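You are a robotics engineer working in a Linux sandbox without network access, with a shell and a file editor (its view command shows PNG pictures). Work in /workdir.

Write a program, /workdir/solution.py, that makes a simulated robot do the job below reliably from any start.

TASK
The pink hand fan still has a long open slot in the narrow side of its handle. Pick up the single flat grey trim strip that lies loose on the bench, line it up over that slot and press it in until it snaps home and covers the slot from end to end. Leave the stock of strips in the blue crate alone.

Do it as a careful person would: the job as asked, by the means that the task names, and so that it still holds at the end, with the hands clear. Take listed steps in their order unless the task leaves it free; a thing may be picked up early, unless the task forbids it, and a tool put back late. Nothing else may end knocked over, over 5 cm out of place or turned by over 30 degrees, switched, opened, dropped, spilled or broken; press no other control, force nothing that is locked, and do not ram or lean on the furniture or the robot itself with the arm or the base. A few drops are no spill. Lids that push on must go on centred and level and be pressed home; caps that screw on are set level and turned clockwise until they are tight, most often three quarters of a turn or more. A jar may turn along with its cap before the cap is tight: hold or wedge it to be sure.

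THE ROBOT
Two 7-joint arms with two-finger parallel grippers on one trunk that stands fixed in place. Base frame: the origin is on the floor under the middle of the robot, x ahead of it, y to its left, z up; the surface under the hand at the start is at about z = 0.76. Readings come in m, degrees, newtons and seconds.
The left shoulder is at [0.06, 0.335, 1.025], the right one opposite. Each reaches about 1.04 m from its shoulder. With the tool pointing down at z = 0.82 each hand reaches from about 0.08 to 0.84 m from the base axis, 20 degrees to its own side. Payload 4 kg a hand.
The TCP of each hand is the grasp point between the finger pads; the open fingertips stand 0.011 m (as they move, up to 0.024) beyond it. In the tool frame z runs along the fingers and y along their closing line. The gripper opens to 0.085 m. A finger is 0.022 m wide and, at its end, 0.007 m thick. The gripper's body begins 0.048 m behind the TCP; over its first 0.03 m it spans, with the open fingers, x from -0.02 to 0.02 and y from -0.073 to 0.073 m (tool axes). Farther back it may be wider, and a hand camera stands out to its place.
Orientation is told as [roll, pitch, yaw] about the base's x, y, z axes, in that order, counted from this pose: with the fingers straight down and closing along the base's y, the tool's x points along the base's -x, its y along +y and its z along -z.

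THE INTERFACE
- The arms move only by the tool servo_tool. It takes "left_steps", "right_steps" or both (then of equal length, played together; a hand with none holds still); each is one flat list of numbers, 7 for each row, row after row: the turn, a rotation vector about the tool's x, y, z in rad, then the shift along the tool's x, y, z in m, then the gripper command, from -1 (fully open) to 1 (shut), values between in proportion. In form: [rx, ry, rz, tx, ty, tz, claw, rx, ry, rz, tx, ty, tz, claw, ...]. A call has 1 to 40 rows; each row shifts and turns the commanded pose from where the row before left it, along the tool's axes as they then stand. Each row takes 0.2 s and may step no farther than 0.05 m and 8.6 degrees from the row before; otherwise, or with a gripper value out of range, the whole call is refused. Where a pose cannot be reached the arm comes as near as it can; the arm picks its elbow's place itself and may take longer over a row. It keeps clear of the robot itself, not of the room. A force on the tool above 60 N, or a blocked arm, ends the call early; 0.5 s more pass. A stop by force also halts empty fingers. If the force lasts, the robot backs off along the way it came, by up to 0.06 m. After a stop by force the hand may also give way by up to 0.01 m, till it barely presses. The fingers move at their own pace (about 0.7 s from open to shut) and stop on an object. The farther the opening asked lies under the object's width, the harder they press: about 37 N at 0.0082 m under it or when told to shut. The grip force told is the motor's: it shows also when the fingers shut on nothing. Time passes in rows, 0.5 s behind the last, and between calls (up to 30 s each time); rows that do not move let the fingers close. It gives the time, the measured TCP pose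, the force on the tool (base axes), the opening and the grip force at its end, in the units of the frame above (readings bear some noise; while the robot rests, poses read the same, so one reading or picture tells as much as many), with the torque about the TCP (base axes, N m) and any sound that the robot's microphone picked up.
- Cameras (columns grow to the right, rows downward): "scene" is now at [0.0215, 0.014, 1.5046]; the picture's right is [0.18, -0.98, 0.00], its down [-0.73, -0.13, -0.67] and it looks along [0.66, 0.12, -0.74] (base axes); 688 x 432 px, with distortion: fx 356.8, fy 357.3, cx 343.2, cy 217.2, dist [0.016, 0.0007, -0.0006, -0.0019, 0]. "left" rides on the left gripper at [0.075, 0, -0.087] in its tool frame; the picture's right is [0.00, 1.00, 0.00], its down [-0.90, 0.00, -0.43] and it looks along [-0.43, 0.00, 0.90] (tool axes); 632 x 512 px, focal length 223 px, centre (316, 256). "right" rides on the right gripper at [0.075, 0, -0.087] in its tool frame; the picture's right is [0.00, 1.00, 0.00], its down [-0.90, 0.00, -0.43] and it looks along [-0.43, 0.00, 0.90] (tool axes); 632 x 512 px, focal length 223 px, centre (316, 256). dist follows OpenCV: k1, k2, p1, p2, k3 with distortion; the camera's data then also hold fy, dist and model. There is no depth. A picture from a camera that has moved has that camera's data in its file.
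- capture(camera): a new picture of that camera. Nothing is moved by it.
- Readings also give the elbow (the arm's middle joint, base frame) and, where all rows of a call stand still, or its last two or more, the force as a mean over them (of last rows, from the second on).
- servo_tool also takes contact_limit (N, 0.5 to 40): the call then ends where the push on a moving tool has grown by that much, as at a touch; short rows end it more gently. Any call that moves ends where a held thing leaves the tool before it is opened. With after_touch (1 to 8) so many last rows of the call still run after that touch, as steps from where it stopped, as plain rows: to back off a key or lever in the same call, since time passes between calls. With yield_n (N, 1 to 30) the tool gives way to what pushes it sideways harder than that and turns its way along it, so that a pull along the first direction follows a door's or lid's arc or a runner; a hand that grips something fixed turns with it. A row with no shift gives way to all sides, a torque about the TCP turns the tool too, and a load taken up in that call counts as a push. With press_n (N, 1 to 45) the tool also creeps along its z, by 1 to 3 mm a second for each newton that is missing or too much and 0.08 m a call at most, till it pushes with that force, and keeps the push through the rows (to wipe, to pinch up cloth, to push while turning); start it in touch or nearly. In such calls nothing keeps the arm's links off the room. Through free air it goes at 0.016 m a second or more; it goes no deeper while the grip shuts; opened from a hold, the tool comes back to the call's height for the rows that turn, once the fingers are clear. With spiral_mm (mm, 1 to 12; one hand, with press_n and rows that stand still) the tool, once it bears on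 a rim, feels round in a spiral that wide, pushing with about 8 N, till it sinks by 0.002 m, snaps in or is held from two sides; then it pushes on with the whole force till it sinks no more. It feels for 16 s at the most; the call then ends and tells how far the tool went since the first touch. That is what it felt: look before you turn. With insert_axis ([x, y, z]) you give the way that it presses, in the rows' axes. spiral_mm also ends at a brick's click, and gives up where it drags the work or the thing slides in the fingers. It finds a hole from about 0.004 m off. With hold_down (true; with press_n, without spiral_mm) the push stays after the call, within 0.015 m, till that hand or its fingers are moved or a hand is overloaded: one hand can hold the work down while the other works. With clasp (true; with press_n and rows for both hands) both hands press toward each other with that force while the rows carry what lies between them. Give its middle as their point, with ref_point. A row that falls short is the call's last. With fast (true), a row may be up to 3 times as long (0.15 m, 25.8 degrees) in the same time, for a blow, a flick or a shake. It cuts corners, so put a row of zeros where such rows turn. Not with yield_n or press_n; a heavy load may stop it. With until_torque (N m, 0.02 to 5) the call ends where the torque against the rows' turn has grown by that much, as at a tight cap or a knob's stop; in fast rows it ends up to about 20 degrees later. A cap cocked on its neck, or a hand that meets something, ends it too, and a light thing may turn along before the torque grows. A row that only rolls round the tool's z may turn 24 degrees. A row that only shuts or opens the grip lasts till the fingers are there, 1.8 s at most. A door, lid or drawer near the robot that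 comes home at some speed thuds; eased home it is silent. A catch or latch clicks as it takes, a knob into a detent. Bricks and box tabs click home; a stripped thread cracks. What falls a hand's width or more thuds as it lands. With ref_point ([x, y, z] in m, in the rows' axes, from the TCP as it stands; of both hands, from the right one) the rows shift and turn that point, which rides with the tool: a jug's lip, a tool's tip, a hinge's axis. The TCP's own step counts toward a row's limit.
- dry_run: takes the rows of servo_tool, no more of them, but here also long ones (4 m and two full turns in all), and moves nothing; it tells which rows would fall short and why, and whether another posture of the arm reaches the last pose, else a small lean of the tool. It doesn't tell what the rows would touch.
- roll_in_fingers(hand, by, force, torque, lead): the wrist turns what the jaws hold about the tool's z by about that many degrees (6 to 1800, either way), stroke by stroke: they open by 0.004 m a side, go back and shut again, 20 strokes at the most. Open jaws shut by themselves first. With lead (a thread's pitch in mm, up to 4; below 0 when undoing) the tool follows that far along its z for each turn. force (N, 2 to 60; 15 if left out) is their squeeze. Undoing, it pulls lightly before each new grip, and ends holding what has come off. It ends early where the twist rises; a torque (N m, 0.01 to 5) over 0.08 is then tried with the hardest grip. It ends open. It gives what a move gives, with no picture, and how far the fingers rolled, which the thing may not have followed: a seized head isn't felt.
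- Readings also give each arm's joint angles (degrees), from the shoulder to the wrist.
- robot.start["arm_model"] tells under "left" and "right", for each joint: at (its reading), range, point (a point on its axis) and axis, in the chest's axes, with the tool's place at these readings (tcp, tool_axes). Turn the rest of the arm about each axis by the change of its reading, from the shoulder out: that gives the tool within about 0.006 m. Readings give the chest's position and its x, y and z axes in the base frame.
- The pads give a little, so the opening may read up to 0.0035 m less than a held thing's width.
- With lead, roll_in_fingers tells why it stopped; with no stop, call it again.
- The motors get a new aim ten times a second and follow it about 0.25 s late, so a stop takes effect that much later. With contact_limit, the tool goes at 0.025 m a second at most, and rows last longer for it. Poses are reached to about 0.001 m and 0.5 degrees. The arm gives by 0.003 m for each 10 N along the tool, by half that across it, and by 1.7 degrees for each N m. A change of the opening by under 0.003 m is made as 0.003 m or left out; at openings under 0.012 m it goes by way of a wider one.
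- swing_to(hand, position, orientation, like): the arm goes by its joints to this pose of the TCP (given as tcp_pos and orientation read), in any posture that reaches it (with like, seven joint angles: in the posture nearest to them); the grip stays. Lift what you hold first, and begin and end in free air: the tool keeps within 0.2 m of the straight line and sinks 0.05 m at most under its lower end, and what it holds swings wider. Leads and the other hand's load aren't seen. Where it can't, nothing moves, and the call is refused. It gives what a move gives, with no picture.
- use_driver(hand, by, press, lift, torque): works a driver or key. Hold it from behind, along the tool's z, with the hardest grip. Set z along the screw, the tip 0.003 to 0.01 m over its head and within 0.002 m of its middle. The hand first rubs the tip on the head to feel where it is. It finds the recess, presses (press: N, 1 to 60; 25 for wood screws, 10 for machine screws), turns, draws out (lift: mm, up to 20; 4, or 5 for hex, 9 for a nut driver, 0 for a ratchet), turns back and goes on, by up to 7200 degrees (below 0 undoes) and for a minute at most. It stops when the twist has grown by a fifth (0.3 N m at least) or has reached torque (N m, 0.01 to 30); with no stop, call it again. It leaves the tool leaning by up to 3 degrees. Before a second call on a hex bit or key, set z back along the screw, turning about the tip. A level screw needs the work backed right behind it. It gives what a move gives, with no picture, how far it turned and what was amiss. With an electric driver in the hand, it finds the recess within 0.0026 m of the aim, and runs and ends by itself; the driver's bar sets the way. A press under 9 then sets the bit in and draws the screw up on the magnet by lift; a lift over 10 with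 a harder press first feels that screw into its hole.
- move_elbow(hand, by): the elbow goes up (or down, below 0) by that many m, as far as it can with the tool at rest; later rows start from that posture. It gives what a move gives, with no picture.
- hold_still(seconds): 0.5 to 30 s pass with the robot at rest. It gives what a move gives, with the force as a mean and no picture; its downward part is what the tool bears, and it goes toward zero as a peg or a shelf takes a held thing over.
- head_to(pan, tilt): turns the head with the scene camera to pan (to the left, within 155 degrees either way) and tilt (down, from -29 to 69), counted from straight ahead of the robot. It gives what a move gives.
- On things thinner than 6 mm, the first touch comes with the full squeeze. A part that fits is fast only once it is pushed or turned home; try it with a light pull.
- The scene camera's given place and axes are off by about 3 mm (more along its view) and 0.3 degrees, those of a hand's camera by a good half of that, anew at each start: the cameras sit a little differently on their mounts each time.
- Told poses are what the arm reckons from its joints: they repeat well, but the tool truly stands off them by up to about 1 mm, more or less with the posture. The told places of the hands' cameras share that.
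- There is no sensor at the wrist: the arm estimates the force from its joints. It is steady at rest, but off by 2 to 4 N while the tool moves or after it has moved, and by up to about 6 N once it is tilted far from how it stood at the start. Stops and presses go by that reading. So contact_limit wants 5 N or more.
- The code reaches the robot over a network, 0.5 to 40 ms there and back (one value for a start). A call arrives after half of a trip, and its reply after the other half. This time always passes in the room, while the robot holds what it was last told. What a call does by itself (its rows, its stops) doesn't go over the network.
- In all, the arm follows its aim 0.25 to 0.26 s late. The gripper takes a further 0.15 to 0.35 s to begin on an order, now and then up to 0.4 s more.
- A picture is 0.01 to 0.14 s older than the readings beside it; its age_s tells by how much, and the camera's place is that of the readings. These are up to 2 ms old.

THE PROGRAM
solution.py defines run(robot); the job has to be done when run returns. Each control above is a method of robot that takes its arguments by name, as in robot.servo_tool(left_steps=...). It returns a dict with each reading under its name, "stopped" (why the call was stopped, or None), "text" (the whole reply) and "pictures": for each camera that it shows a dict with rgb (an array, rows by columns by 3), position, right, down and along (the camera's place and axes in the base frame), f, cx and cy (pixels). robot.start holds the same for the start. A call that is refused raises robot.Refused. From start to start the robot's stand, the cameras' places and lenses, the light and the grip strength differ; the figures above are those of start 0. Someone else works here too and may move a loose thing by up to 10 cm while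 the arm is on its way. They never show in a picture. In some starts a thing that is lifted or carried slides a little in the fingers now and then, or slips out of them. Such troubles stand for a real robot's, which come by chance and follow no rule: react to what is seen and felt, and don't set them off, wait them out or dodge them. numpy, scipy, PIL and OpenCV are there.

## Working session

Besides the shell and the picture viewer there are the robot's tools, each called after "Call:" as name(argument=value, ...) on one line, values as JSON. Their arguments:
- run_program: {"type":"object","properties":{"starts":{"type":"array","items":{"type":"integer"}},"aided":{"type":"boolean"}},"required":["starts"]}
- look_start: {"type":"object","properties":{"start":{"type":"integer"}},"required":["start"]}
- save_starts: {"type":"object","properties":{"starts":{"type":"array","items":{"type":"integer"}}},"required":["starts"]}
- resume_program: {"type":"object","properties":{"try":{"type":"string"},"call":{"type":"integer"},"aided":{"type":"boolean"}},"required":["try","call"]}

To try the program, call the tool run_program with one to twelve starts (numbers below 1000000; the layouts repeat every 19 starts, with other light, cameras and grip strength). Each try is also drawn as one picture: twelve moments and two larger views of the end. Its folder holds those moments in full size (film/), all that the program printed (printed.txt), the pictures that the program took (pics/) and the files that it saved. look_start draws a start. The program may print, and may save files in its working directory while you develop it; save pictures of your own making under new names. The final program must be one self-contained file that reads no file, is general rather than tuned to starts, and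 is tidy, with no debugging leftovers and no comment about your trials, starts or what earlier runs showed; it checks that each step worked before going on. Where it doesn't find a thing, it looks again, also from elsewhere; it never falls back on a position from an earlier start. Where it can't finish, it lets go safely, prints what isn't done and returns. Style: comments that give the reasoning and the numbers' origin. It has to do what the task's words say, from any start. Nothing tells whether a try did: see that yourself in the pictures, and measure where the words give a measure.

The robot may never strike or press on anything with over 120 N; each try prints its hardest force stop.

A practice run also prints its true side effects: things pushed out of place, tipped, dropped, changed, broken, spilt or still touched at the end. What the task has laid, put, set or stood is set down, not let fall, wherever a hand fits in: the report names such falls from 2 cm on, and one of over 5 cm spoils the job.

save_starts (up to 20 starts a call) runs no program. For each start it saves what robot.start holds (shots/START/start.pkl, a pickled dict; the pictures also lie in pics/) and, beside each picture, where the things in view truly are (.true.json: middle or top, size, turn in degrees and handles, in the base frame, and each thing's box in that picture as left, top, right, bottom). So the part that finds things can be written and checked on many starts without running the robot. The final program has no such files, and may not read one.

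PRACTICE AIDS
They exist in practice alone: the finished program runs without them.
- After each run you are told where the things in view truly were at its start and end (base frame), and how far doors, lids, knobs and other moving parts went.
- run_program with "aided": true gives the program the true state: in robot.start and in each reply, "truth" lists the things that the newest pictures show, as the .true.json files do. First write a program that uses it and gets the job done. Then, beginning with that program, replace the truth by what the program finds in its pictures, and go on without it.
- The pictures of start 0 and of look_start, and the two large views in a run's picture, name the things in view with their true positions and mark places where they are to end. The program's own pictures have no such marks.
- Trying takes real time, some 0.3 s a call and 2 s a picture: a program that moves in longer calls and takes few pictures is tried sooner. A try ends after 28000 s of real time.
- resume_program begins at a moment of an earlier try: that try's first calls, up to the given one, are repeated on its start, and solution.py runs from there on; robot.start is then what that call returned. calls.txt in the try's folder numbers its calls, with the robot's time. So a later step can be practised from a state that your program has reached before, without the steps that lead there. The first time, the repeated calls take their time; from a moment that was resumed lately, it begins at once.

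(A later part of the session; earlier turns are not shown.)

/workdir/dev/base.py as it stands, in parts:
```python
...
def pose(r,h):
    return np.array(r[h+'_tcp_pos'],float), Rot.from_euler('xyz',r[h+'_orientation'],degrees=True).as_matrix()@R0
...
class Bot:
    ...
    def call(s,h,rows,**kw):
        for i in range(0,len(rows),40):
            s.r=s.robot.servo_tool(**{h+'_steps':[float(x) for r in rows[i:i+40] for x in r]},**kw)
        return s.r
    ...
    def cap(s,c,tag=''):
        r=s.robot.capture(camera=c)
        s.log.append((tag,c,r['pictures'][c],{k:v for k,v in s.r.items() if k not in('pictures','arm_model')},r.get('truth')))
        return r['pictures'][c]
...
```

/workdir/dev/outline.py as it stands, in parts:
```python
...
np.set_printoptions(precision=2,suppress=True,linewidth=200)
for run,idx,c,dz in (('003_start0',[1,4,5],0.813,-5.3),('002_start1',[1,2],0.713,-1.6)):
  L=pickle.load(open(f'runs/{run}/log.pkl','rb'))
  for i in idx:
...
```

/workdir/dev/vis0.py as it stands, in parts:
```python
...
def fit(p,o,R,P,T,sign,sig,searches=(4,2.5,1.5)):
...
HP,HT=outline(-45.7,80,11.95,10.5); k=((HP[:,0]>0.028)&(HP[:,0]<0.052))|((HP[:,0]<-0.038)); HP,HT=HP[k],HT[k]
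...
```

View /tmp/a.png

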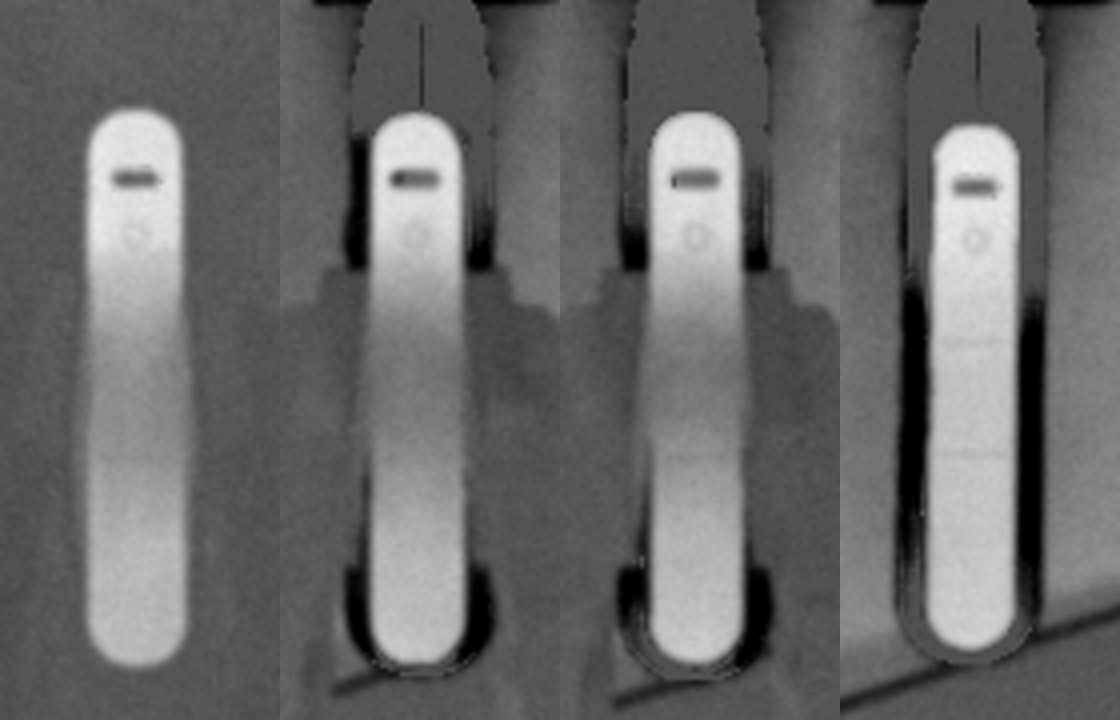

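```bash
cd /workdir; cat runs/008_start0/printed.txt | head -12
```

```text
asked [-0. -0. 15.] got [-2.01  0.72 11.13] F [0.8, -0.6, -2.3] None
asked [ 0.   0.3 -0. ] got [ 0.12 -0.06 -0.11] F [0.9, -0.6, -2.2] None
asked [ 0.   0.3 -0. ] got [0. 0. 0.] F [0.9, -0.7, -2.3] None
asked [ 0.   0.3 -0. ] got [0. 0. 0.] F [0.9, -0.7, -2.2] None
asked [-0.  -0.3  0. ] got [0. 0. 0.] F [0.8, -0.7, -2.2] None
asked [-0.  -0.3  0. ] got [0. 0. 0.] F [0.8, -0.6, -2.2] None
asked [-0.  -0.3  0. ] got [0. 0. 0.] F [0.9, -0.7, -2.2] None
asked [-0.  -0.3  0. ] got [ 0.26 -0.35  0.69] F [1.1, -0.6, -1.6] None
asked [ 0.3  0.  -0. ] got [-0.03  0.1   0.  ] F [1.1, -0.6, -1.6] None
asked [ 0.3  0.  -0. ] got [0. 0. 0.] F [1.0, -0.6, -1.6] None
asked [ 0.3  0.  -0. ] got [ 1.54 -0.55 -0.09] F [1.0, -0.5, -1.2] None
asked [-0.3 -0.   0. ] got [-0.14  0.06 -0.19] F [1.0, -0.5, -1.2] None
```

```bash
cd /workdir; cat dev/base.py dev/vis0.py > solution.py; cat >> solution.py <<'EOF'
np.set_printoptions(precision=2,suppress=True,linewidth=200)
def run(robot):
    b=Bot(robot); h='left'; b.g[h]=0.0
    Rf=Rot.from_euler('ZY',[-18,-3.3],degrees=True).as_matrix()
    def rel(ds,**kw):
        p,R=pose(b.r,h)
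        r=b.call(h,[[0,0,0]+list(R.T@Rf@np.array(d)*1e-3)+[b.g[h]] for d in ds],**kw)
    rel([[7,0,0]]*4)
    pic=b.cap(h)
    of=np.array([0.818,-0.081,0.783])+Rf@[-0.0105,0.001,0.020]+[0,0,-0.0053]
    R0_=Rf.copy()
    of,Rv,x2,q2=fit(pic,of,Rf,HP,HT,-1,[5,5,3,3,0.1,0.5],(6,4,2,1.5))
    p0,_=pose(b.r,h); c0=pic['position']
    for name,out,n,extra in (('diag',np.array([-3,3,5.]),5,0),('up',np.array([0,0,6.]),6,0),('diagslow',np.array([-2,2,3.]),10,2)):
        cum=np.zeros(3)
        for c in ([0,0,0],[0,0,0],[0,.2,0],[0,.2,0],[0,-.3,0],[.3,0,0],[-.5,-.3,0],[0,0,-.5],[.2,.2,.5]):
            cum+=c
            rel([(out+c)/2]*2+[-out/n]*n+[[0,0,0]]*extra)
            pic=b.cap(h); o2,Rv2,x2,q2=fit(pic,of,Rv,HP,HT,-1,[5,5,3,3,0.1,0.5],(3,1.5))
            told=Rf.T@(pose(b.r,h)[0]-p0)*1e3
            print(name,cum,'told-asked',told-cum,b.r[h+'_orientation'],'fan seen',x2[:4])
EOF
```

```text
(no output)
```

Call:
resume_program(try="008_start0", call=129)

```text
start 0: the program ran to its end; ended at 198 s after 56 calls; force stops 0; side effects: none; picture: runs/009_start0/film.png
truly, at the start (base frame, m): screwless hand fan middle [0.813, -0.079, 0.783], turned -18.0 degrees; trim strip middle [0.72, 0.05, 0.761], turned -90.0 degrees; charging cable middle [0.814, -0.17, 0.763]; red work block middle [0.85, -0.3, 0.775], turned -88.0 degrees
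truly, at the end (base frame, m): screwless hand fan middle [0.818, -0.081, 0.783], turned -18.0 degrees; trim strip middle [0.808, -0.078, 0.801], turned -17.0 degrees; fan head middle [0.902, -0.109, 0.788], turned to 0.5 degrees (shut 0.0, open 80.0); charging cable middle [0.814, -0.17, 0.763]; charging plug middle [0.91, -0.172, 0.765], turned -91.0 degrees; phone middle [0.993, -0.174, 0.765], turned -91.0 degrees; red work block middle [0.85, -0.3, 0.775], turned -88.0 degrees; small screwdriver middle [0.891, -0.375, 0.764], turned -78.0 degrees; screw feeder middle [1.055, -0.341, 0.836], turned -90.0 degrees; driver bit middle [0.753, -0.511, 0.777], turned to -0.0 degrees (shut 0.0, open 360.0)
truly, parts that move: fan head turns from 0 (shut) to 80 (open) degrees: 0.4 at the start, 0.4 to 0.5 on the way, 0.5 at the end; driver bit turns from 0 (shut) to 360 (open) degrees: -0 at the start, -0 to -0 on the way, -0 at the end
 [0.1  0.1  0.34 0.03]
diag [0.  0.4 0. ] told-asked [ 0.72 -0.18  0.96] [0.3, 35.0, 162.7] fan seen [ 0.22  0.11  0.75 -0.  ]
diag [0.  0.1 0. ] told-asked [ 0.68 -0.42  0.76] [0.3, 35.0, 162.7] fan seen [-0.04  0.16  0.37  0.05]
diag [0.3 0.1 0. ] told-asked [ 1.34 -0.21  0.51] [0.3, 35.0, 162.7] fan seen [ 0.01  0.08  0.59 -0.03]
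diag [-0.2 -0.2  0. ] told-asked [ 1.28 -0.19  0.14] [0.3, 35.0, 162.7] fan seen [ 0.1   0.22  0.85 -0.03]
diag [-0.2 -0.2 -0.5] told-asked [1.35 0.16 0.13] [0.3, 35.0, 162.7] fan seen [0.18 0.04 0.6  0.01]
diag [0. 0. 0.] told-asked [ 1.96 -0.3  -0.51] [0.3, 35.0, 162.7] fan seen [0.18 0.07 0.87 0.01]
up [0. 0. 0.] told-asked [2.6  0.42 0.05] [0.3, 35.0, 162.7] fan seen [0.28 0.2  1.11 0.02]
up [0. 0. 0.] told-asked [ 2.31  0.01 -0.03] [0.3, 35.0, 162.7] fan seen [ 0.14  0.07  0.75 -0.02]
up [0.  0.2 0. ] told-asked [ 2.3  -0.19 -0.13] [0.3, 35.0, 162.7] fan seen [ 0.1   0.13  0.81 -0.01]
up [0.  0.4 0. ] told-asked [ 2.66  0.05 -0.55] [0.3, 35.0, 162.7] fan seen [0.15 0.   0.72 0.03]
up [0.  0.1 0. ] told-asked [ 3.07 -0.15  0.02] [0.3, 35.0, 162.7] fan seen [-0.02 -0.04  0.78 -0.05]
up [0.3 0.1 0. ] told-asked [ 3.69  0.38 -1.13] [0.3, 35.0, 162.7] fan seen [-0.02  0.15  0.17  0.04]
up [-0.2 -0.2  0. ] told-asked [ 3.68  0.3  -1.2 ] [0.3, 35.0, 162.7] fan seen [ 0.22 -0.06  0.66  0.03]
up [-0.2 -0.2 -0.5] told-asked [ 3.91  0.27 -0.62] [0.3, 35.0, 162.7] fan seen [ 0.08 -0.05  0.25  0.01]
up [0. 0. 0.] told-asked [ 4.32 -0.03 -1.95] [0.3, 35.0, 162.7] fan seen [ 0.07  0.13  0.83 -0.01]
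diagslow [0. 0. 0.] told-asked [ 4.1   0.19 -0.94] [0.3, 35.0, 162.7] fan seen [0.14 0.18 0.76 0.01]
diagslow [0. 0. 0.] told-asked [ 4.65 -0.04 -1.67] [0.3, 35.0, 162.7] fan seen [ 0.1   0.15  0.66 -0.05]
diagslow [0.  0.2 0. ] told-asked [ 4.75 -0.4  -2.78] [0.3, 35.0, 162.7] fan seen [ 0.07  0.12  0.69 -0.03]
diagslow [0.  0.4 0. ] told-asked [ 4.51  0.39 -3.26] [0.3, 35.0, 162.7] fan seen [ 0.04 -0.13  0.55  0.02]
diagslow [0.  0.1 0. ] told-asked [ 5.02  0.33 -3.69] [0.3, 35.0, 162.7] fan seen [ 0.1  -0.11  0.75  0.01]
diagslow [0.3 0.1 0. ] told-asked [ 4.46  0.24 -3.28] [0.3, 35.0, 162.7] fan seen [ 0.07 -0.13  0.87  0.03]
diagslow [-0.2 -0.2  0. ] told-asked [ 5.27  0.13 -3.8 ] [0.3, 35.1, 162.7] fan seen [-0.04  0.08  0.44 -0.02]
diagslow [-0.2 -0.2 -0.5] told-asked [ 5.53 -0.29 -4.72] [0.3, 35.0, 162.7] fan seen [0.18 0.01 0.37 0.03]
diagslow [0. 0. 0.] told-asked [ 5.69 -0.05 -5.74] [0.3, 35.0, 162.7] fan seen [0.2  0.07 0.95 0.02]
```

```bash
cd /workdir; cat > dev/p1_vision.py <<'EOF'
"""Snap the loose trim strip into the slot of the hand fan.

Lengths are in metres and angles in degrees. A pose is a 4 x 4 matrix in the base frame.
"""
import cv2
import numpy as np
from scipy.ndimage import gaussian_filter1d
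from scipy.optimize import least_squares
from scipy.spatial.transform import Rotation

MM = 1e-3
BENCH_Z = 0.76
BENCH_ZONE = (0.25, 1.10, -0.55, 0.55)

STRIP_LENGTH, STRIP_WIDTH, STRIP_THICKNESS = 85 * MM, 14.3 * MM, 2 * MM
CUTOUT_X = 32.2 * MM
SLOT_LENGTH, SLOT_WIDTH, SLOT_DEPTH = 71.2 * MM, 9.1 * MM, 2 * MM
HANDLE_WIDTH, BUTT_X, BUTT_RADIUS = 23.9 * MM, -45.7 * MM, 10.5 * MM
HINGE_X, HINGE_RADIUS = 58.2 * MM, 10.7 * MM
HEAD_X, HEAD_WIDTH = (71 * MM, 127 * MM), 58 * MM
RIM_HEIGHT = 42.5 * MM
FAN_SLOPE = 3.2


def pose(position=(0, 0, 0), heading=0.0, slope=0.0, roll=0.0):
    matrix = np.eye(4)
    matrix[:3, :3] = Rotation.from_euler("ZYX", [heading, -slope, roll], degrees=True).as_matrix()
    matrix[:3, 3] = position
    return matrix


def angles(matrix):
    return Rotation.from_matrix(matrix[:3, :3]).as_euler("ZYX", degrees=True) * [1, -1, 1]


def place(matrix, points):
    return np.asarray(points) @ matrix[:3, :3].T + matrix[:3, 3]


def relative(frame, matrix):
    return np.linalg.inv(frame) @ matrix


def wrap(angle):
    return (angle + 180) % 360 - 180


class View:
    def __init__(self, picture):
        self.picture = picture
        self.position = np.asarray(picture["position"], float)
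        self.axes = np.array([picture[name] for name in ("right", "down", "along")], float)
        red, green, blue = np.moveaxis(picture["rgb"].astype(np.float32), 2, 0)
        self.layers = {"grey": (red + green + blue) / 3, "bluish": blue - red, "blue": blue,
                       "pale": np.minimum(red, blue)}

    def project(self, points):
        x, y, z = np.moveaxis((points - self.position) @ self.axes.T, -1, 0)
        x, y = x / np.maximum(z, 0.01), y / np.maximum(z, 0.01)
        lens = self.picture
        if lens.get("dist") is not None:
            k1, k2, p1, p2, k3 = lens["dist"]
            r2 = x * x + y * y
            gain = 1 + r2 * (k1 + r2 * (k2 + r2 * k3))
            x, y = (x * gain + 2 * p1 * x * y + p2 * (r2 + 2 * x * x),
                    y * gain + 2 * p2 * x * y + p1 * (r2 + 2 * y * y))
        return np.stack([lens["cx"] + lens["f"] * x, lens["cy"] + lens.get("fy", lens["f"]) * y], -1)

    def sample(self, layer, pixels):
        pixels = np.clip(pixels, -1e4, 1e4).astype(np.float32)
        return cv2.remap(self.layers[layer], pixels[..., 0], pixels[..., 1], cv2.INTER_CUBIC)


def stadium(x, y, length, width):
    """Distance outside a round-ended bar that lies along x."""
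    return np.hypot(np.maximum(np.abs(x) - (length - width) / 2, 0), y) - width / 2


def strip_template(x, y):
    outside = stadium(x, y, STRIP_LENGTH, STRIP_WIDTH)
    return outside < 0, outside < 9 * MM


def fan_template(x, y):
    nose = HINGE_X + HINGE_RADIUS
    handle = stadium(x - (nose + BUTT_X) / 2, y, nose - BUTT_X, HANDLE_WIDTH)
    head = np.maximum(np.maximum(HEAD_X[0] - x, x - HEAD_X[1]), np.abs(y) - HEAD_WIDTH / 2)
    outside = np.minimum(handle, head)
    return (outside < 0) - 0.5 * (stadium(x, y, SLOT_LENGTH, SLOT_WIDTH) < 0), outside < 14 * MM


def match(view, layer, template, reach, height, zone, cell, headings, floor):
    xs, ys = np.arange(zone[0], zone[1], cell), np.arange(zone[2], zone[3], cell)
    grid = np.stack(np.broadcast_arrays(xs[None, :], ys[:, None], height), -1)
    plan = view.sample(layer, view.project(grid))
    half = int(reach / cell)
    u, v = np.meshgrid(*2 * [(np.arange(3 * (2 * half + 1)) - 3 * half - 1) * cell / 3])
    best, best_heading = np.full(plan.shape, -1.0, np.float32), np.zeros(plan.shape)
    for heading in headings:
        c, s = np.cos(np.radians(heading)), np.sin(np.radians(heading))
        shade, weight = (cv2.resize(part.astype(np.float32), (2 * half + 1,) * 2, interpolation=cv2.INTER_AREA)
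                         for part in template(c * u + s * v, c * v - s * u))
        weight /= weight.sum()
        shade -= (weight * shade).sum()
        shade /= np.sqrt((weight * shade ** 2).sum())
        variance = cv2.filter2D(plan ** 2, -1, weight) - cv2.filter2D(plan, -1, weight) ** 2
        score = cv2.filter2D(plan, -1, weight * shade) / np.sqrt(np.maximum(variance, 0) + floor ** 2)
        best_heading[score > best] = heading
        best = np.maximum(best, score)
    peaks = np.argwhere(best == cv2.dilate(best, np.ones((int(0.05 / cell) | 1,) * 2)))
    peaks = sorted(map(tuple, peaks), key=lambda peak: -best[peak])[:4]
    return [(float(best[peak]), pose(grid[peak], best_heading[peak])) for peak in peaks]


def outline(x0, x1, width, radius, z=0.0):
    """Points and anticlockwise tangents, side by side, of a rectangle with rounded corners."""
    rows = [(x, side * width / 2, z, -side, 0, 0)
            for x in np.arange(x0 + radius, x1 - radius, 1.5 * MM) for side in (1, -1)]
    for turn in np.radians(np.arange(5, 360, 10)):
        c, s = np.cos(turn), np.sin(turn)
        rows.append(((x1 - radius if c > 0 else x0 + radius) + radius * c,
                     np.sign(s) * (width / 2 - radius) + radius * s, z, -s, c, 0))
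    return np.array(rows)


STRIP_EDGE = outline(-STRIP_LENGTH / 2, STRIP_LENGTH / 2, STRIP_WIDTH, STRIP_WIDTH / 2)
STRIP_ENDS = STRIP_EDGE[np.abs(STRIP_EDGE[:, 0]) > 20 * MM]
SLOT_EDGE = outline(-SLOT_LENGTH / 2, SLOT_LENGTH / 2, SLOT_WIDTH, SLOT_WIDTH / 2, -SLOT_DEPTH)
_body = outline(BUTT_X, 0.1, HANDLE_WIDTH, BUTT_RADIUS)
_nose = outline(0, HINGE_X + HINGE_RADIUS, 2 * HINGE_RADIUS, HINGE_RADIUS)
HANDLE_EDGE = np.vstack([_body[_body[:, 0] < 52 * MM], _nose[_nose[:, 0] > HINGE_X + MM]])
HANDLE_ENDS = HANDLE_EDGE[(HANDLE_EDGE[:, 0] > 28 * MM) | (HANDLE_EDGE[:, 0] < -38 * MM)]


def find_edges(view, frame, edge, layer, sign, search):
    pixels = view.project(place(frame, edge[:, :3]))
    tangent = view.project(place(frame, edge[:, :3] + 0.1 * MM * edge[:, 3:])) - pixels
    tangent /= np.linalg.norm(tangent, axis=1, keepdims=True)
    normal = tangent[:, ::-1] * [-1, 1]
    steps = np.arange(-search - 2, search + 2.01, 0.25)
    line = pixels[:, None] + normal[:, None] * steps[:, None]
    profile = np.mean([view.sample(layer, line + side * tangent[:, None]) for side in (-0.7, 0, 0.7)], 0)
    rise = 4 * sign * gaussian_filter1d(profile, 2.0, axis=1, order=1)
    top = np.argmax(rise[:, 8:-8], 1) + 8
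    before, peak, after = (rise[np.arange(len(top)), top + k] for k in (-1, 0, 1))
    offset = steps[top] + 0.125 * np.clip((before - after) / np.minimum(before - 2 * peak + after, -1e-6), -2, 2)
    return pixels + normal * offset[:, None], normal, peak


def fit(view, guess, parts, freedom, searches=(5, 3, 1.5)):
    """parts: (edge, layer, sign, least strength); freedom: sigma of x y z (mm), heading slope roll."""
    spread = np.r_[freedom, [0.4] * len(parts)]
    values = np.zeros(len(spread))

    def frame_at(values):
        return guess @ pose(values[:3] * MM, *values[3:6])

    def misses(values):
        frame = frame_at(values)
        return np.concatenate([((view.project(place(frame, part[0][:, :3])) - pixels) * normal).sum(1) + bloom
                               for part, (pixels, normal, _), bloom in zip(parts, found, values[6:])])

    def cost(values):
        miss = misses(values)[clear] / 0.3
        return np.r_[np.sign(miss) * np.sqrt(np.log1p((miss / softness) ** 2)) * softness, values / spread]

    for search in searches:
        found = [find_edges(view, frame_at(values), *part[:3], search) for part in parts]
        clear = np.concatenate([peak > part[3] for part, (_, _, peak) in zip(parts, found)])
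        softness = search / 1.5
        values = least_squares(cost, values, x_scale=np.minimum(spread, 1), max_nfev=30).x
    fit.last = values
    return frame_at(values), float(np.mean(clear & (np.abs(misses(values)) < 0.6)))


def cutout_contrast(view, strip):
    """How much the strip is broken at the cut-out's place, at its +x end less at its -x end."""
    across = np.linspace(-2.5, 2.5, 5) * MM
    dips = []
    for end in (1, -1):
        grid = np.stack(np.broadcast_arrays(end * (CUTOUT_X + np.array([-4, 0, 4])[:, None] * MM), across, 0), -1)
        before, middle, after = view.sample("bluish", view.project(place(strip, grid))).mean(1)
        dips.append((before + after) / 2 - middle)
    return dips[0] - dips[1]


def around(matrix, reach):
    x, y = matrix[:2, 3]
    return x - reach, x + reach, y - reach, y + reach


def strip_candidates(view, zone, cell, height=BENCH_Z + STRIP_THICKNESS):
    found = []
    for layer, floor in (("blue", 12), ("bluish", 5)):
        found += match(view, layer, strip_template, 53 * MM, height, zone, cell, np.arange(0, 180, 4), floor)
    return sorted(found, key=lambda item: -item[0])


def fan_candidates(view, zone, cell):
    return match(view, "pale", fan_template, 145 * MM, BENCH_Z + RIM_HEIGHT, zone, cell, np.arange(0, 360, 5), 20)
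EOF
cat > dev/t_scene.py <<'EOF'
import sys,pickle,json,time; sys.path.insert(0,'dev')
from p1_vision import *
np.set_printoptions(precision=3,suppress=True,linewidth=200)
for i in range(19):
    s=pickle.load(open(f'shots/{i}/start.pkl','rb')); T={t['name']:t for t in json.load(open(f'shots/{i}/pics/000_scene.true.json'))['things']}
    v=View(s['pictures']['scene']); t=time.time()
    a=strip_candidates(v,BENCH_ZONE,0.003); f=fan_candidates(v,BENCH_ZONE,0.003)
    st=np.array(T['trim strip']['centre']); fn=np.array(T['screwless hand fan']['centre'])+[-0.01,0.003,0.02]
    print(i,'strip',[(round(s,2),int(np.linalg.norm(p[:2,3]-st[:2])*1e3),int(angles(p)[0])) for s,p in a[:4]],'fan',[(round(s,2),int(np.linalg.norm(p[:2,3]-fn[:2])*1e3),int(angles(p)[0])) for s,p in f[:2]],round(time.time()-t,1))
EOF
python3 dev/t_scene.py
```

```text
0 strip [(0.88, 7, 91), (0.81, 7, 88), (0.81, 455, 0), (0.8, 481, 0)] fan [(0.8, 5, -19), (0.54, 206, 165)] 2.3
1 strip [(0.91, 0, 91), (0.85, 461, 0), (0.83, 0, 91), (0.78, 312, 96)] fan [(0.81, 0, -19), (0.57, 197, 165)] 2.2
2 strip [(0.88, 0, 88), (0.85, 2, 88), (0.78, 462, 0), (0.75, 522, 172)] fan [(0.82, 1, -19), (0.55, 141, 75)] 2.3
3 strip [(0.89, 9, 88), (0.8, 345, 96), (0.77, 461, 0), (0.76, 9, 88)] fan [(0.8, 10, -19), (0.56, 210, 165)] 2.2
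4 strip [(0.9, 0, 88), (0.83, 0, 88), (0.8, 459, 0), (0.79, 319, 96)] fan [(0.83, 2, -19), (0.57, 138, 70)] 2.2
5 strip [(0.88, 2, 91), (0.82, 4, 91), (0.79, 339, 100), (0.74, 445, 0)] fan [(0.8, 4, -19), (0.53, 137, 70)] 2.2
6 strip [(0.9, 10, 91), (0.78, 342, 100), (0.76, 10, 91), (0.65, 286, 172)] fan [(0.75, 14, -19), (0.53, 210, 165)] 2.1
7 strip [(0.88, 0, 91), (0.82, 0, 88), (0.79, 310, 100), (0.74, 520, 176)] fan [(0.82, 4, -19), (0.56, 142, 75)] 2.1
8 strip [(0.89, 4, 88), (0.8, 333, 96), (0.8, 4, 88), (0.7, 330, 15)] fan [(0.79, 7, -19), (0.54, 133, 70)] 2.1
9 strip [(0.91, 6, 91), (0.82, 6, 88), (0.78, 475, 0), (0.78, 451, 0)] fan [(0.81, 6, -19), (0.54, 726, 75)] 2.0
10 strip [(0.88, 5, 88), (0.84, 5, 88), (0.81, 452, 0), (0.78, 502, 88)] fan [(0.81, 6, -19), (0.55, 206, 165)] 2.1
11 strip [(0.93, 6, 88), (0.82, 6, 88), (0.81, 456, 0), (0.78, 325, 96)] fan [(0.8, 7, -19), (0.56, 200, 165)] 2.1
12 strip [(0.91, 5, 88), (0.8, 5, 88), (0.8, 358, 100), (0.79, 466, 0)] fan [(0.8, 4, -19), (0.55, 189, 165)] 2.2
13 strip [(0.91, 3, 88), (0.79, 3, 88), (0.78, 313, 96), (0.73, 524, 176)] fan [(0.82, 3, -19), (0.55, 197, 165)] 2.0
14 strip [(0.89, 9, 88), (0.81, 445, 0), (0.78, 324, 100), (0.75, 9, 88)] fan [(0.81, 10, -19), (0.56, 209, 165)] 2.0
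15 strip [(0.9, 2, 88), (0.8, 2, 88), (0.8, 464, 0), (0.79, 334, 100)] fan [(0.81, 5, -19), (0.55, 195, 165)] 2.1
16 strip [(0.9, 8, 91), (0.82, 6, 88), (0.76, 327, 100), (0.68, 324, 19)] fan [(0.78, 9, -19), (0.56, 146, 70)] 2.0
17 strip [(0.9, 3, 88), (0.82, 3, 88), (0.8, 339, 100), (0.79, 451, 0)] fan [(0.79, 5, -19), (0.53, 135, 70)] 2.0
18 strip [(0.88, 4, 91), (0.81, 441, 0), (0.81, 2, 91), (0.79, 342, 100)] fan [(0.79, 3, -19), (0.54, 276, -10)] 2.0
```

```bash
cd /workdir; python3 - <<'EOF'
import re
s=open('dev/p1_vision.py').read()
a=s.index('def match('); b=s.index('def outline(')
s=s[:a]+'''def match(view, layers, template, reach, height, zone, cell, headings):
    xs, ys = np.arange(zone[0], zone[1], cell), np.arange(zone[2], zone[3], cell)
    grid = np.stack(np.broadcast_arrays(xs[None, :], ys[:, None], height), -1)
    pixels = view.project(grid)
    plans = [(view.sample(layer, pixels), floor) for layer, floor in layers.items()]
    half = int(reach / cell)
    u, v = np.meshgrid(*2 * [(np.arange(3 * (2 * half + 1)) - 3 * half - 1) * cell / 3])
    best, best_heading = np.full(grid.shape[:2], -1.0, np.float32), np.zeros(grid.shape[:2])
    for heading in headings:
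        c, s = np.cos(np.radians(heading)), np.sin(np.radians(heading))
        shade, weight = (cv2.resize(part.astype(np.float32), (2 * half + 1,) * 2, interpolation=cv2.INTER_AREA)
                         for part in template(c * u + s * v, c * v - s * u))
        weight /= weight.sum()
        shade -= (weight * shade).sum()
        shade /= np.sqrt((weight * shade ** 2).sum())
        score = 0
        for plan, floor in plans:
            variance = cv2.filter2D(plan ** 2, -1, weight) - cv2.filter2D(plan, -1, weight) ** 2
            score += cv2.filter2D(plan, -1, weight * shade) / np.sqrt(np.abs(variance) + floor ** 2) / len(plans)
        best_heading[score > best] = heading
        best = np.maximum(best, score)
    peaks = np.argwhere(best == cv2.dilate(best, np.ones((int(0.05 / cell) | 1,) * 2)))
    peaks = sorted(map(tuple, peaks), key=lambda peak: -best[peak])[:4]
    return [(float(best[peak]), pose(grid[peak], best_heading[peak])) for peak in peaks]


'''+s[b:]
a=s.index('def strip_candidates(')
s=s[:a]+'''def strip_candidates(view, zone, cell, height=BENCH_Z + STRIP_THICKNESS):
    return match(view, {"blue": 12, "bluish": 5}, strip_template, 53 * MM, height, zone, cell, np.arange(0, 180, 4))


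def fan_candidates(view, zone, cell):
    return match(view, {"pale": 20}, fan_template, 145 * MM, BENCH_Z + RIM_HEIGHT, zone, cell, np.arange(0, 360, 5))
'''
open('dev/p1_vision.py','w').write(s)
EOF
sed -i 's/int(np.linalg.norm(p\[:2,3\]-st\[:2\])\*1e3),int(angles(p)\[0\])) for s,p in a\[:4\]/((p[:2,3]-st[:2])*1e3).astype(int).tolist()) for s,p in a[:3]/' dev/t_scene.py; python3 dev/t_scene.py | cut -c1-90
cat > dev/t_hand.py <<'EOF'
import sys,pickle,json,time; sys.path.insert(0,'dev')
from p1_vision import *
np.set_printoptions(precision=2,suppress=True,linewidth=200)
for run,dx in (('003_start0',0),('002_start1',-0.1)):
  L=pickle.load(open(f'runs/{run}/log.pkl','rb'))
  for i,l in enumerate(L):
    v=View(l[2]); st=pose([0.72+dx,0.05,0.762],-90); fn=pose([0.803+dx,-0.076,0.8025],-18,3.2)
    s,g=strip_candidates(v,around(st,0.17),0.0015)[0]; t=time.time()
    p,q=fit(v,g,[(STRIP_EDGE,'bluish',-1,3)],[5,5,5,4,0.3,0.3]); b=fit.last[6]
    print(run[:3],i,'S',round(s,2),round(q,2),relative(st,p)[:3,3]*1e3,round(angles(p)[0],1),round(b,2),round(cutout_contrast(v,p)),end=' | ')
    s,g=fan_candidates(v,around(fn,0.2),0.002)[0]
    p,q=fit(v,g@pose(slope=FAN_SLOPE),[(SLOT_EDGE,'grey',1,8)],[5,5,5,4,0.3,0.3],(7,4,2,1.5)); b=fit.last[6]
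    print('F',round(s,2),round(q,2),relative(fn,p)[:3,3]*1e3,round(angles(p)[0],1),round(b,2),round(time.time()-t,1))
EOF
python3 dev/t_hand.py
```

```text
0 strip [(0.85, [7, -2]), (0.67, [-352, 36]), (0.64, [232, 171])] fan [(0.8, 5, -19), (0.5
1 strip [(0.87, [0, 0]), (0.68, [-309, 42]), (0.59, [-318, 108])] fan [(0.81, 0, -19), (0.
2 strip [(0.86, [-2, 0]), (0.62, [177, 123]), (0.61, [-269, -320])] fan [(0.82, 1, -19), (
3 strip [(0.82, [7, -5]), (0.71, [-343, 30]), (0.54, [-355, 105])] fan [(0.8, 10, -19), (0
4 strip [(0.87, [0, 0]), (0.7, [-315, 45]), (0.57, [293, 261])] fan [(0.83, 2, -19), (0.57
5 strip [(0.85, [-2, -2]), (0.71, [-338, 21]), (0.57, [-351, 81])] fan [(0.8, 4, -19), (0.
6 strip [(0.83, [10, 3]), (0.65, [-340, 33]), (0.5, [-334, -53])] fan [(0.75, 14, -19), (0
7 strip [(0.85, [0, 0]), (0.67, [-309, 21]), (0.5, [269, -260])] fan [(0.82, 4, -19), (0.5
8 strip [(0.84, [-2, 3]), (0.7, [-332, 18]), (0.57, [-323, -62])] fan [(0.79, 7, -19), (0.
9 strip [(0.86, [1, -5]), (0.7, [-349, 12]), (0.57, [-346, -59])] fan [(0.81, 6, -19), (0.
10 strip [(0.86, [5, 0]), (0.69, [-312, 24]), (0.6, [389, 327])] fan [(0.81, 6, -19), (0.5
11 strip [(0.87, [6, 3]), (0.72, [-323, 33]), (0.48, [201, 159])] fan [(0.8, 7, -19), (0.5
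12 strip [(0.85, [-4, 3]), (0.69, [-355, 42]), (0.56, [-349, -41])] fan [(0.8, 4, -19), (0
13 strip [(0.85, [2, 3]), (0.67, [-312, 21]), (0.57, [-318, 87])] fan [(0.82, 3, -19), (0.
14 strip [(0.82, [9, -2]), (0.66, [-323, 12]), (0.59, [-314, -53])] fan [(0.81, 10, -19), 
15 strip [(0.85, [-2, 0]), (0.66, [-332, 36]), (0.54, [-323, -41])] fan [(0.81, 5, -19), (
16 strip [(0.86, [6, -5]), (0.65, [-326, 3]), (0.56, [-317, -65])] fan [(0.78, 9, -19), (0
17 strip [(0.86, [0, 3]), (0.7, [-338, 24]), (0.6, [195, 156])] fan [(0.79, 5, -19), (0.53
18 strip [(0.84, [3, -2]), (0.68, [-338, 0]), (0.59, [339, -440])] fan [(0.79, 3, -19), (0
003 0 S 0.7 0.64 [2.51 2.69 2.24] 90.1 0.33 -19 | F 0.82 0.99 [-1.64  0.95 -5.98] -18.1 0.11 1.0
003 1 S 0.49 0.43 [-142.15   79.27    2.2 ] 171.6 0.02 1 | F 0.81 0.77 [-10.28   1.04  -4.09] -17.8 0.21 0.9
003 2 S 0.45 0.27 [22.34 71.03 -2.05] 139.7 0.06 0 | F 0.78 0.93 [-3.08  0.7  -9.85] -18.1 0.31 1.0
003 3 S 0.52 0.37 [ 2.86  1.11 -2.05] 90.4 0.31 1 | F 0.8 0.78 [-10.47   1.09  -4.39] -17.9 0.13 0.9
003 4 S 0.56 0.48 [-0.13 -0.17 -4.5 ] 90.5 0.43 -21 | F 0.83 0.87 [-7.26  1.44 15.21] -17.8 -0.82 1.0
003 5 S 0.53 0.45 [-0.22  0.09 -4.61] 90.0 0.54 -24 | F 0.82 1.0 [-1.72  1.74 -5.05] -17.9 0.21 1.0
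003 6 S 0.45 0.42 [-145.04   71.81    2.87] 171.2 0.21 0 | F 0.83 1.0 [-1.65  1.59 -5.59] -17.8 0.12 1.0
003 7 S 0.93 1.0 [-0.36  1.14 -5.48] 90.2 0.36 -20 | F 0.78 0.98 [-0.92  2.51 -4.55] -18.0 -0.12 0.9
003 8 S 0.91 1.0 [ 0.02  0.92 -5.45] 90.1 0.41 -30 | F 0.73 0.99 [-0.79  1.91 -5.49] -18.0 -0.01 0.9
003 9 S 0.9 1.0 [ 0.2   0.65 -5.66] 90.1 0.48 -28 | F 0.76 1.0 [-0.98  1.63 -5.75] -18.0 -0.01 0.9
003 10 S 0.9 1.0 [-0.53  0.93 -5.18] 90.2 0.43 -28 | F 0.58 0.53 [-26.37   4.39  -1.38] -18.0 -0.1 0.9
003 11 S 0.91 1.0 [-0.39  1.07 -5.79] 90.1 0.46 -31 | F 0.5 0.12 [54.27 19.06  0.63] 179.7 0.99 0.9
003 12 S 0.87 1.0 [-0.42  1.01 -4.76] 90.1 0.32 -34 | F 0.58 0.0 [29.16 97.81 -1.63] -90.0 0.0 0.9
003 13 S 0.85 1.0 [-0.35  0.97 -4.97] 90.1 0.26 -35 | F 0.52 0.12 [-41.28 -32.75   7.2 ] 18.9 -0.17 1.0
002 0 S 0.89 0.97 [ 1.11 -1.16 -2.61] 89.9 1.05 -13 | F 0.86 1.0 [-1.6  -0.54 -3.1 ] -18.2 0.07 0.9
002 1 S 0.9 0.98 [ 0.9  -0.96 -2.16] 90.0 1.05 -12 | F 0.85 1.0 [-2.   -0.05 -2.05] -18.0 0.01 1.0
002 2 S 0.89 0.89 [ 1.45 -0.96 -2.71] 90.0 1.07 -14 | F 0.82 1.0 [-1.76 -0.44 -2.98] -18.0 0.06 1.0
002 3 S 0.46 0.4 [-22.63  65.5    8.03] 26.9 0.02 1 | F 0.73 0.77 [4.01 0.01 2.52] -18.2 -0.4 1.0
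002 4 S 0.47 0.39 [-80.21 131.91   0.57] 15.3 0.04 -1 | F 0.83 1.0 [-1.85 -0.14 -2.17] -18.0 0.03 1.0
002 5 S 0.46 0.42 [-60.31  80.52   5.92] 14.7 0.03 1 | F 0.84 1.0 [-1.77  0.11 -1.9 ] -18.1 0.04 1.0
002 6 S 0.76 0.62 [14.7   2.62  6.59] 89.9 0.56 -12 | F 0.55 0.97 [-2.63  0.84 -1.52] -18.0 -0.14 1.0
002 7 S 0.92 1.0 [ 1.07  0.58 -2.98] 89.9 0.89 -5 | F 0.52 0.97 [-0.49  0.06 -1.59] -17.9 -0.2 0.9
002 8 S 0.92 1.0 [ 1.49  0.65 -2.64] 90.0 0.91 -8 | F 0.52 0.11 [ 144.8  -139.43  -14.05] 176.3 -0.59 1.0
002 9 S 0.92 1.0 [ 1.46  0.53 -2.46] 90.0 0.9 -6 | F 0.52 0.06 [ 138.84 -135.39  -11.5 ] 176.8 -0.27 0.9
002 10 S 0.92 1.0 [ 1.6   0.53 -2.44] 90.1 0.84 -7 | F 0.44 0.95 [-0.71  0.15 -1.45] -17.8 -0.19 1.0
002 11 S 0.92 1.0 [ 1.6   0.53 -2.06] 89.9 0.85 -8 | F 0.72 0.97 [-0.84  0.05 -1.25] -17.8 -0.18 0.9
002 12 S 0.92 1.0 [ 1.14  0.82 -2.44] 90.0 0.83 -5 | F 0.77 0.98 [-0.61  0.27 -1.16] -17.9 -0.2 1.0
```

```bash
cd /workdir; cat > dev/t_gamma.py <<'EOF'
import sys,pickle,json,time; sys.path.insert(0,'dev')
from p1_vision import *
np.set_printoptions(precision=2,suppress=True,linewidth=200)
for run,dx,idx in (('003_start0',0,(8,12)),('002_start1',-0.1,(1,9))):
  L=pickle.load(open(f'runs/{run}/log.pkl','rb'))
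  for i in idx:
    v=View(L[i][2]); st=pose([0.72+dx,0.05,0.762],-90)
    s,g=strip_candidates(v,around(st,0.05),0.0015)[0]
    lin=(L[i][2]['rgb']/255.).astype(np.float32)**2.2*255
    v.layers['linb']=lin[...,2]-lin[...,0]; v.layers['ling']=lin.mean(2)
    for layer in ('bluish','linb','grey','ling'):
        p,q=fit(v,g,[(STRIP_EDGE,layer,-1,3)],[5,5,5,4,0.3,0.3]); b=fit.last[6]
        print(run[:3],i,layer,round(q,2),relative(st,p)[:3,3]*1e3,round(angles(p)[0],1),round(b,2))
L=pickle.load(open(f'runs/002_start1/log.pkl','rb'))
print(L[1][2]['rgb'][35:75,460].T)
EOF
python3 dev/t_gamma.py
```

```text
003 8 bluish 1.0 [ 0.02  0.92 -5.45] 90.1 0.41
003 8 linb 1.0 [ 0.07  0.91 -5.13] 90.2 -0.15
003 8 grey 1.0 [ 0.06  0.91 -5.16] 90.2 0.1
003 8 ling 1.0 [ 0.1   0.91 -4.98] 90.2 -0.13
003 12 bluish 1.0 [-0.42  1.01 -4.76] 90.1 0.32
003 12 linb 1.0 [-0.42  0.96 -4.46] 90.0 -0.31
003 12 grey 1.0 [-0.4   0.98 -4.64] 90.0 0.0
003 12 ling 1.0 [-0.41  0.95 -4.44] 90.0 -0.26
002 1 bluish 0.98 [ 0.9  -0.96 -2.16] 90.0 1.05
002 1 linb 1.0 [ 0.96 -0.97 -1.98] 90.0 0.14
002 1 grey 1.0 [ 1.16 -0.92 -1.62] 89.9 0.27
002 1 ling 1.0 [ 1.24 -0.95 -1.4 ] 89.9 -0.2
002 9 bluish 1.0 [ 1.46  0.53 -2.46] 90.0 0.9
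002 9 linb 1.0 [ 1.12  0.48 -2.62] 90.0 0.12
002 9 grey 1.0 [ 1.04  0.49 -2.61] 89.9 0.37
002 9 ling 1.0 [ 1.06  0.47 -2.53] 89.9 0.01
[[ 75  74  74  74  73  73  71  70  65  84 146 200 225 226 225 225 225 226 225 225 224 225 225 224 224 223 224 223 222 223 223 222 221 223 223 215 182 138  81  58]
 [ 74  75  75  75  74  72  72  71  67  90 155 211 236 237 236 236 235 236 235 235 234 235 236 235 235 234 235 233 233 234 233 233 233 234 235 226 194 147  86  59]
 [ 79  81  79  79  78  78  77  77  77 106 177 236 255 255 255 255 255 255 255 255 254 255 255 255 255 255 255 255 255 255 255 254 254 255 255 251 219 170 104  71]]
```

```bash
cd /workdir; cat > dev/t_col.py <<'EOF'
import sys,pickle,json,time; sys.path.insert(0,'dev')
from p1_vision import *
for i in range(19):
    s=pickle.load(open(f'shots/{i}/start.pkl','rb')); T={t['name']:t for t in json.load(open(f'shots/{i}/pics/000_scene.true.json'))['things']}
    out=[]
    for c in ('scene','left','right'):
        v=View(s['pictures'][c]); X=np.array(T['trim strip']['centre'])+np.array([[a,b,0] for a in np.arange(-.01,.011,.002) for b in np.arange(-.03,.04,.005)])
        uv=v.project(X).round().astype(int); px=s['pictures'][c]['rgb'][uv[:,1],uv[:,0]].astype(int)
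        k=np.argsort(-px[:,2])[:8]; 
        m=v.project(np.array(T['trim strip']['centre'])+[-0.12,0,0]).round().astype(int)
        out.append((px[k].mean(0).round().astype(int).tolist(), s['pictures'][c]['rgb'][m[1]-3:m[1]+4,m[0]-3:m[0]+4].mean((0,1)).round().astype(int).tolist()))
    print(i,*out)
EOF
python3 dev/t_col.py
```

```text
0 ([162, 174, 195], [47, 48, 49]) ([204, 220, 247], [62, 64, 65]) ([192, 204, 229], [59, 58, 58])
1 ([153, 163, 187], [48, 48, 49]) ([191, 203, 229], [62, 63, 64]) ([185, 198, 225], [56, 57, 58])
2 ([154, 170, 206], [45, 48, 54]) ([188, 208, 243], [62, 65, 70]) ([215, 232, 255], [69, 71, 75])
3 ([176, 184, 201], [53, 52, 51]) ([242, 244, 253], [74, 70, 66]) ([210, 213, 228], [67, 64, 61])
4 ([137, 152, 172], [36, 40, 40]) ([149, 160, 180], [43, 44, 44]) ([140, 155, 182], [38, 40, 42])
5 ([158, 170, 192], [44, 45, 47]) ([188, 205, 237], [65, 67, 68]) ([192, 211, 243], [61, 63, 64])
6 ([119, 129, 143], [31, 32, 31]) ([166, 177, 198], [50, 50, 49]) ([179, 191, 212], [44, 46, 47])
7 ([160, 174, 200], [50, 51, 52]) ([219, 236, 255], [62, 65, 66]) ([226, 231, 244], [68, 65, 64])
8 ([150, 160, 182], [42, 43, 43]) ([173, 186, 214], [54, 55, 55]) ([165, 195, 232], [49, 56, 59])
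9 ([189, 202, 223], [50, 52, 52]) ([192, 201, 226], [53, 54, 55]) ([185, 191, 213], [52, 51, 50])
10 ([142, 160, 188], [39, 43, 46]) ([146, 160, 185], [48, 50, 51]) ([182, 189, 211], [46, 46, 47])
11 ([156, 168, 190], [46, 47, 48]) ([227, 242, 255], [70, 71, 71]) ([204, 220, 244], [62, 63, 62])
12 ([148, 159, 182], [41, 42, 43]) ([172, 191, 222], [55, 58, 59]) ([171, 183, 210], [52, 53, 53])
13 ([178, 188, 208], [57, 58, 56]) ([204, 211, 222], [68, 66, 61]) ([223, 228, 241], [71, 69, 65])
14 ([161, 169, 188], [48, 48, 48]) ([193, 201, 219], [63, 61, 58]) ([243, 246, 255], [66, 63, 59])
15 ([135, 147, 164], [38, 39, 39]) ([174, 193, 218], [52, 56, 55]) ([166, 174, 188], [49, 50, 50])
16 ([134, 149, 177], [37, 40, 44]) ([169, 191, 234], [53, 57, 63]) ([193, 217, 255], [62, 66, 73])
17 ([168, 182, 207], [44, 47, 50]) ([164, 186, 224], [49, 53, 57]) ([130, 138, 144], [56, 61, 65])
18 ([151, 164, 196], [42, 44, 47]) ([206, 221, 255], [69, 69, 74]) ([177, 221, 255], [49, 62, 75])
```

```bash
cd /workdir; cat dev/base.py > solution.py; cat >> solution.py <<'EOF'
def run(robot):
    b=Bot(robot); h='left'; b.g[h]=0.0; D=[]
    Rf=Rot.from_euler('Z',-18,degrees=True).as_matrix()
    def rel(tag,ds,**kw):
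        p,R=pose(b.r,h)
        r=b.call(h,[[0,0,0]+list(R.T@Rf@np.array(d)*1e-3)+[b.g[h]] for d in ds],**kw)
        D.append((tag,np.sum(ds,0),Rf.T@(pose(r,h)[0]-p)*1e3,r[h+'_orientation'],r[h+'_wrist_force'],r[h+'_joint angles']))
    rel('go',[[7,0,3]]*4)
    for i in range(3): rel('zero',[[0,0,0]]*3)
    for i in range(14): rel('y+',[[0,.2,0]])
    for i in range(14): rel('y-',[[0,-.2,0]])
    for i in range(10): rel('x+',[[.2,0,0]])
    for i in range(10): rel('x-',[[-.2,0,0]])
    for i in range(8): rel('yy',[[0,(-1)**i*2,0]])
    for i in range(8): rel('yyslow',[[0,(-1)**i*.2,0]]*10)
    for i in range(8): rel('zz',[[0,0,(-1)**i*2]])
    for i in range(8): rel('updown',[[0,0,3],[0,0,-3]])
    pickle.dump(D,open('D.pkl','wb'))
EOF
```

```text
(no output)
```

Call:
resume_program(try="008_start0", call=129)

```text
start 0: the program ran to its end; ended at 208 s after 84 calls; force stops 0; side effects: none; picture: runs/010_start0/film.png
truly, at the start (base frame, m): screwless hand fan middle [0.813, -0.079, 0.783], turned -18.0 degrees; trim strip middle [0.72, 0.05, 0.761], turned -90.0 degrees; charging cable middle [0.814, -0.17, 0.763]; red work block middle [0.85, -0.3, 0.775], turned -88.0 degrees
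truly, at the end (base frame, m): screwless hand fan middle [0.818, -0.081, 0.783], turned -18.0 degrees; trim strip middle [0.808, -0.078, 0.801], turned -17.0 degrees; fan head middle [0.902, -0.109, 0.788], turned to 0.5 degrees (shut 0.0, open 80.0); charging cable middle [0.814, -0.17, 0.763]; charging plug middle [0.91, -0.172, 0.765], turned -91.0 degrees; phone middle [0.993, -0.174, 0.765], turned -91.0 degrees; red work block middle [0.85, -0.3, 0.775], turned -88.0 degrees; small screwdriver middle [0.891, -0.375, 0.764], turned -78.0 degrees; screw feeder middle [1.055, -0.341, 0.836], turned -90.0 degrees; driver bit middle [0.753, -0.511, 0.777], turned to -0.0 degrees (shut 0.0, open 360.0)
truly, parts that move: fan head turns from 0 (shut) to 80 (open) degrees: 0.5 at the start, 0.5 to 0.5 on the way, 0.5 at the end; driver bit turns from 0 (shut) to 360 (open) degrees: -0 at the start, -0 to -0 on the way, -0 at the end
```

```bash
cd /workdir; python3 -c "
import pickle,numpy as np
np.set_printoptions(precision=1,suppress=True,linewidth=200)
D=pickle.load(open('runs/010_start0/D.pkl','rb'))
import itertools
for tag,g in itertools.groupby(D,key=lambda d:d[0]):
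    g=list(g); G=np.array([d[2] for d in g])
    print(tag); print(G.T)
    if tag in('y+','y-'): print(np.array([d[5] for d in g]).T[[0,1,2,3]])
"
```

```text
go
[[27.4]
 [ 0.1]
 [12.2]]
zero
[[ 0.2  0.   0. ]
 [-0.2  0.   0. ]
 [-0.1  0.  -0.1]]
y+
[[ 1.  -0.7 -0.   0.   0.  -0.4  0.2 -0.1  0.   0.   0.   0.4 -0.1  0. ]
 [ 0.5  0.6 -0.2  0.   0.   0.9 -0.2 -0.   0.   0.   0.   1.5 -0.1  0. ]
 [ 0.2  1.1 -0.3  0.   0.1 -0.2  0.1 -0.1  0.   0.   0.   0.2  0.   0. ]]
[[36.4 36.4 36.4 36.4 36.4 36.4 36.4 36.4 36.4 36.4 36.4 36.2 36.2 36.2]
 [63.4 63.2 63.2 63.2 63.2 63.1 63.1 63.1 63.1 63.1 63.1 63.1 63.1 63.1]
 [14.4 14.4 14.4 14.4 14.4 14.3 14.3 14.3 14.3 14.3 14.3 14.2 14.3 14.3]
 [47.6 47.9 47.8 47.8 47.8 48.1 48.1 48.1 48.1 48.1 48.1 48.1 48.1 48.1]]
y-
[[ 0.   0.   0.  -0.3  0.   0.   0.   0.   0.   0.5 -0.2  0.1  0.   0. ]
 [ 0.   0.   0.  -1.6  0.2  0.   0.   0.   0.  -0.8  0.2 -0.1  0.   0. ]
 [ 0.   0.   0.  -0.2  0.1  0.   0.   0.   0.  -0.2 -0.3  0.2  0.   0. ]]
[[36.2 36.2 36.2 36.4 36.4 36.4 36.4 36.4 36.4 36.4 36.4 36.4 36.4 36.4]
 [63.1 63.1 63.1 63.1 63.1 63.1 63.1 63.1 63.1 63.2 63.2 63.2 63.2 63.2]
 [14.3 14.3 14.3 14.3 14.3 14.3 14.3 14.3 14.3 14.4 14.4 14.4 14.4 14.4]
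 [48.1 48.1 48.1 48.1 48.1 48.1 48.1 48.1 48.1 47.8 47.9 47.9 47.9 47.9]]
x+
[[ 0.   0.   0.5 -0.1  0.1  0.7 -0.2  0.   0.   0. ]
 [ 0.   0.  -1.   0.1  0.   0.7 -0.1 -0.1  0.   0. ]
 [ 0.   0.   0.3 -0.2  0.1  0.2 -0.3  0.2 -0.1  0. ]]
x-
[[ 0.   0.   0.   0.   0.  -0.9  0.3 -0.1  0.  -0.7]
 [ 0.   0.   0.   0.   0.  -1.   0.2 -0.   0.   1.2]
 [ 0.   0.   0.   0.   0.  -0.1  0.2 -0.1  0.  -0.6]]
yy
[[ 0.4 -0.  -0.2 -0.4  0.5 -0.6  0.6 -0.4]
 [ 1.6 -2.5  2.6 -1.9  1.4 -1.7  1.7 -1.7]
 [ 1.  -0.2 -0.6  0.4  0.2 -0.3  0.1  0. ]]
yyslow
[[ 0.5 -0.7  0.6 -0.5  0.4 -0.4  0.5 -0.4]
 [ 1.5 -1.5  1.4 -1.2  1.2 -1.3  1.5 -1.4]
 [ 0.   0.2 -0.2  0.1 -0.1  0.1 -0.1  0.2]]
zz
[[ 0.5 -0.5  0.1 -0.2  0.4  0.  -0.1 -0.3]
 [-0.5  0.2  0.1  0.2 -0.2  0.  -0.1  0.3]
 [ 1.7 -2.6  2.8 -2.5  2.4 -2.4  2.6 -2.9]]
updown
[[ 0.1 -0.1  0.1 -0.1  0.1  0.   0.2  0.1]
 [-0.1 -0.   0.   0.1 -0.1  0.  -0.2 -0.1]
 [ 0.2  0.2  0.1 -0.3 -0.5  0.5  0.2  0.3]]
```

```bash
cd /workdir; cat dev/base.py > solution.py; cat >> solution.py <<'EOF'
def run(robot):
    b=Bot(robot); h='left'; b.g[h]=0.0; D=[]
    Rf=Rot.from_euler('Z',-18,degrees=True).as_matrix()
    def rel(tag,ds,**kw):
        p,R=pose(b.r,h)
        r=b.call(h,[[0,0,0]+list(R.T@Rf@np.array(d)*1e-3)+[b.g[h]] for d in ds],**kw)
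        D.append((tag,np.sum(ds,0),Rf.T@(pose(r,h)[0]-p)*1e3,r[h+'_orientation'],r[h+'_wrist_force'],r[h+'_joint angles']))
    rel('go',[[7,0,3]]*4)
    rng=np.random.default_rng(0); Z=np.zeros(3)
    for tag,out,pat in (('A',[-4,4,4],'1'),('B',[-4,4,4],'p1'),('C',[-8,8,8],'p2'),('D',[0,5,5],'p1'),('E',[-3,0,0],'p1'),('F',[-2,2.5,1.5],'p1z')):
        out=np.array(out,float)
        for i in range(13):
            c=rng.uniform(-.5,.5,3)
            rows={'1':[out+c,-out],'p1':[out+c,Z,-out],'p2':[(out+c)/2]*2+[Z]+[-out/2]*2,'p1z':[out+c,Z,Z,-out,Z,Z]}[pat]
            rel(tag,rows)
    pickle.dump(D,open('D.pkl','wb'))
EOF
```

```text
(no output)
```

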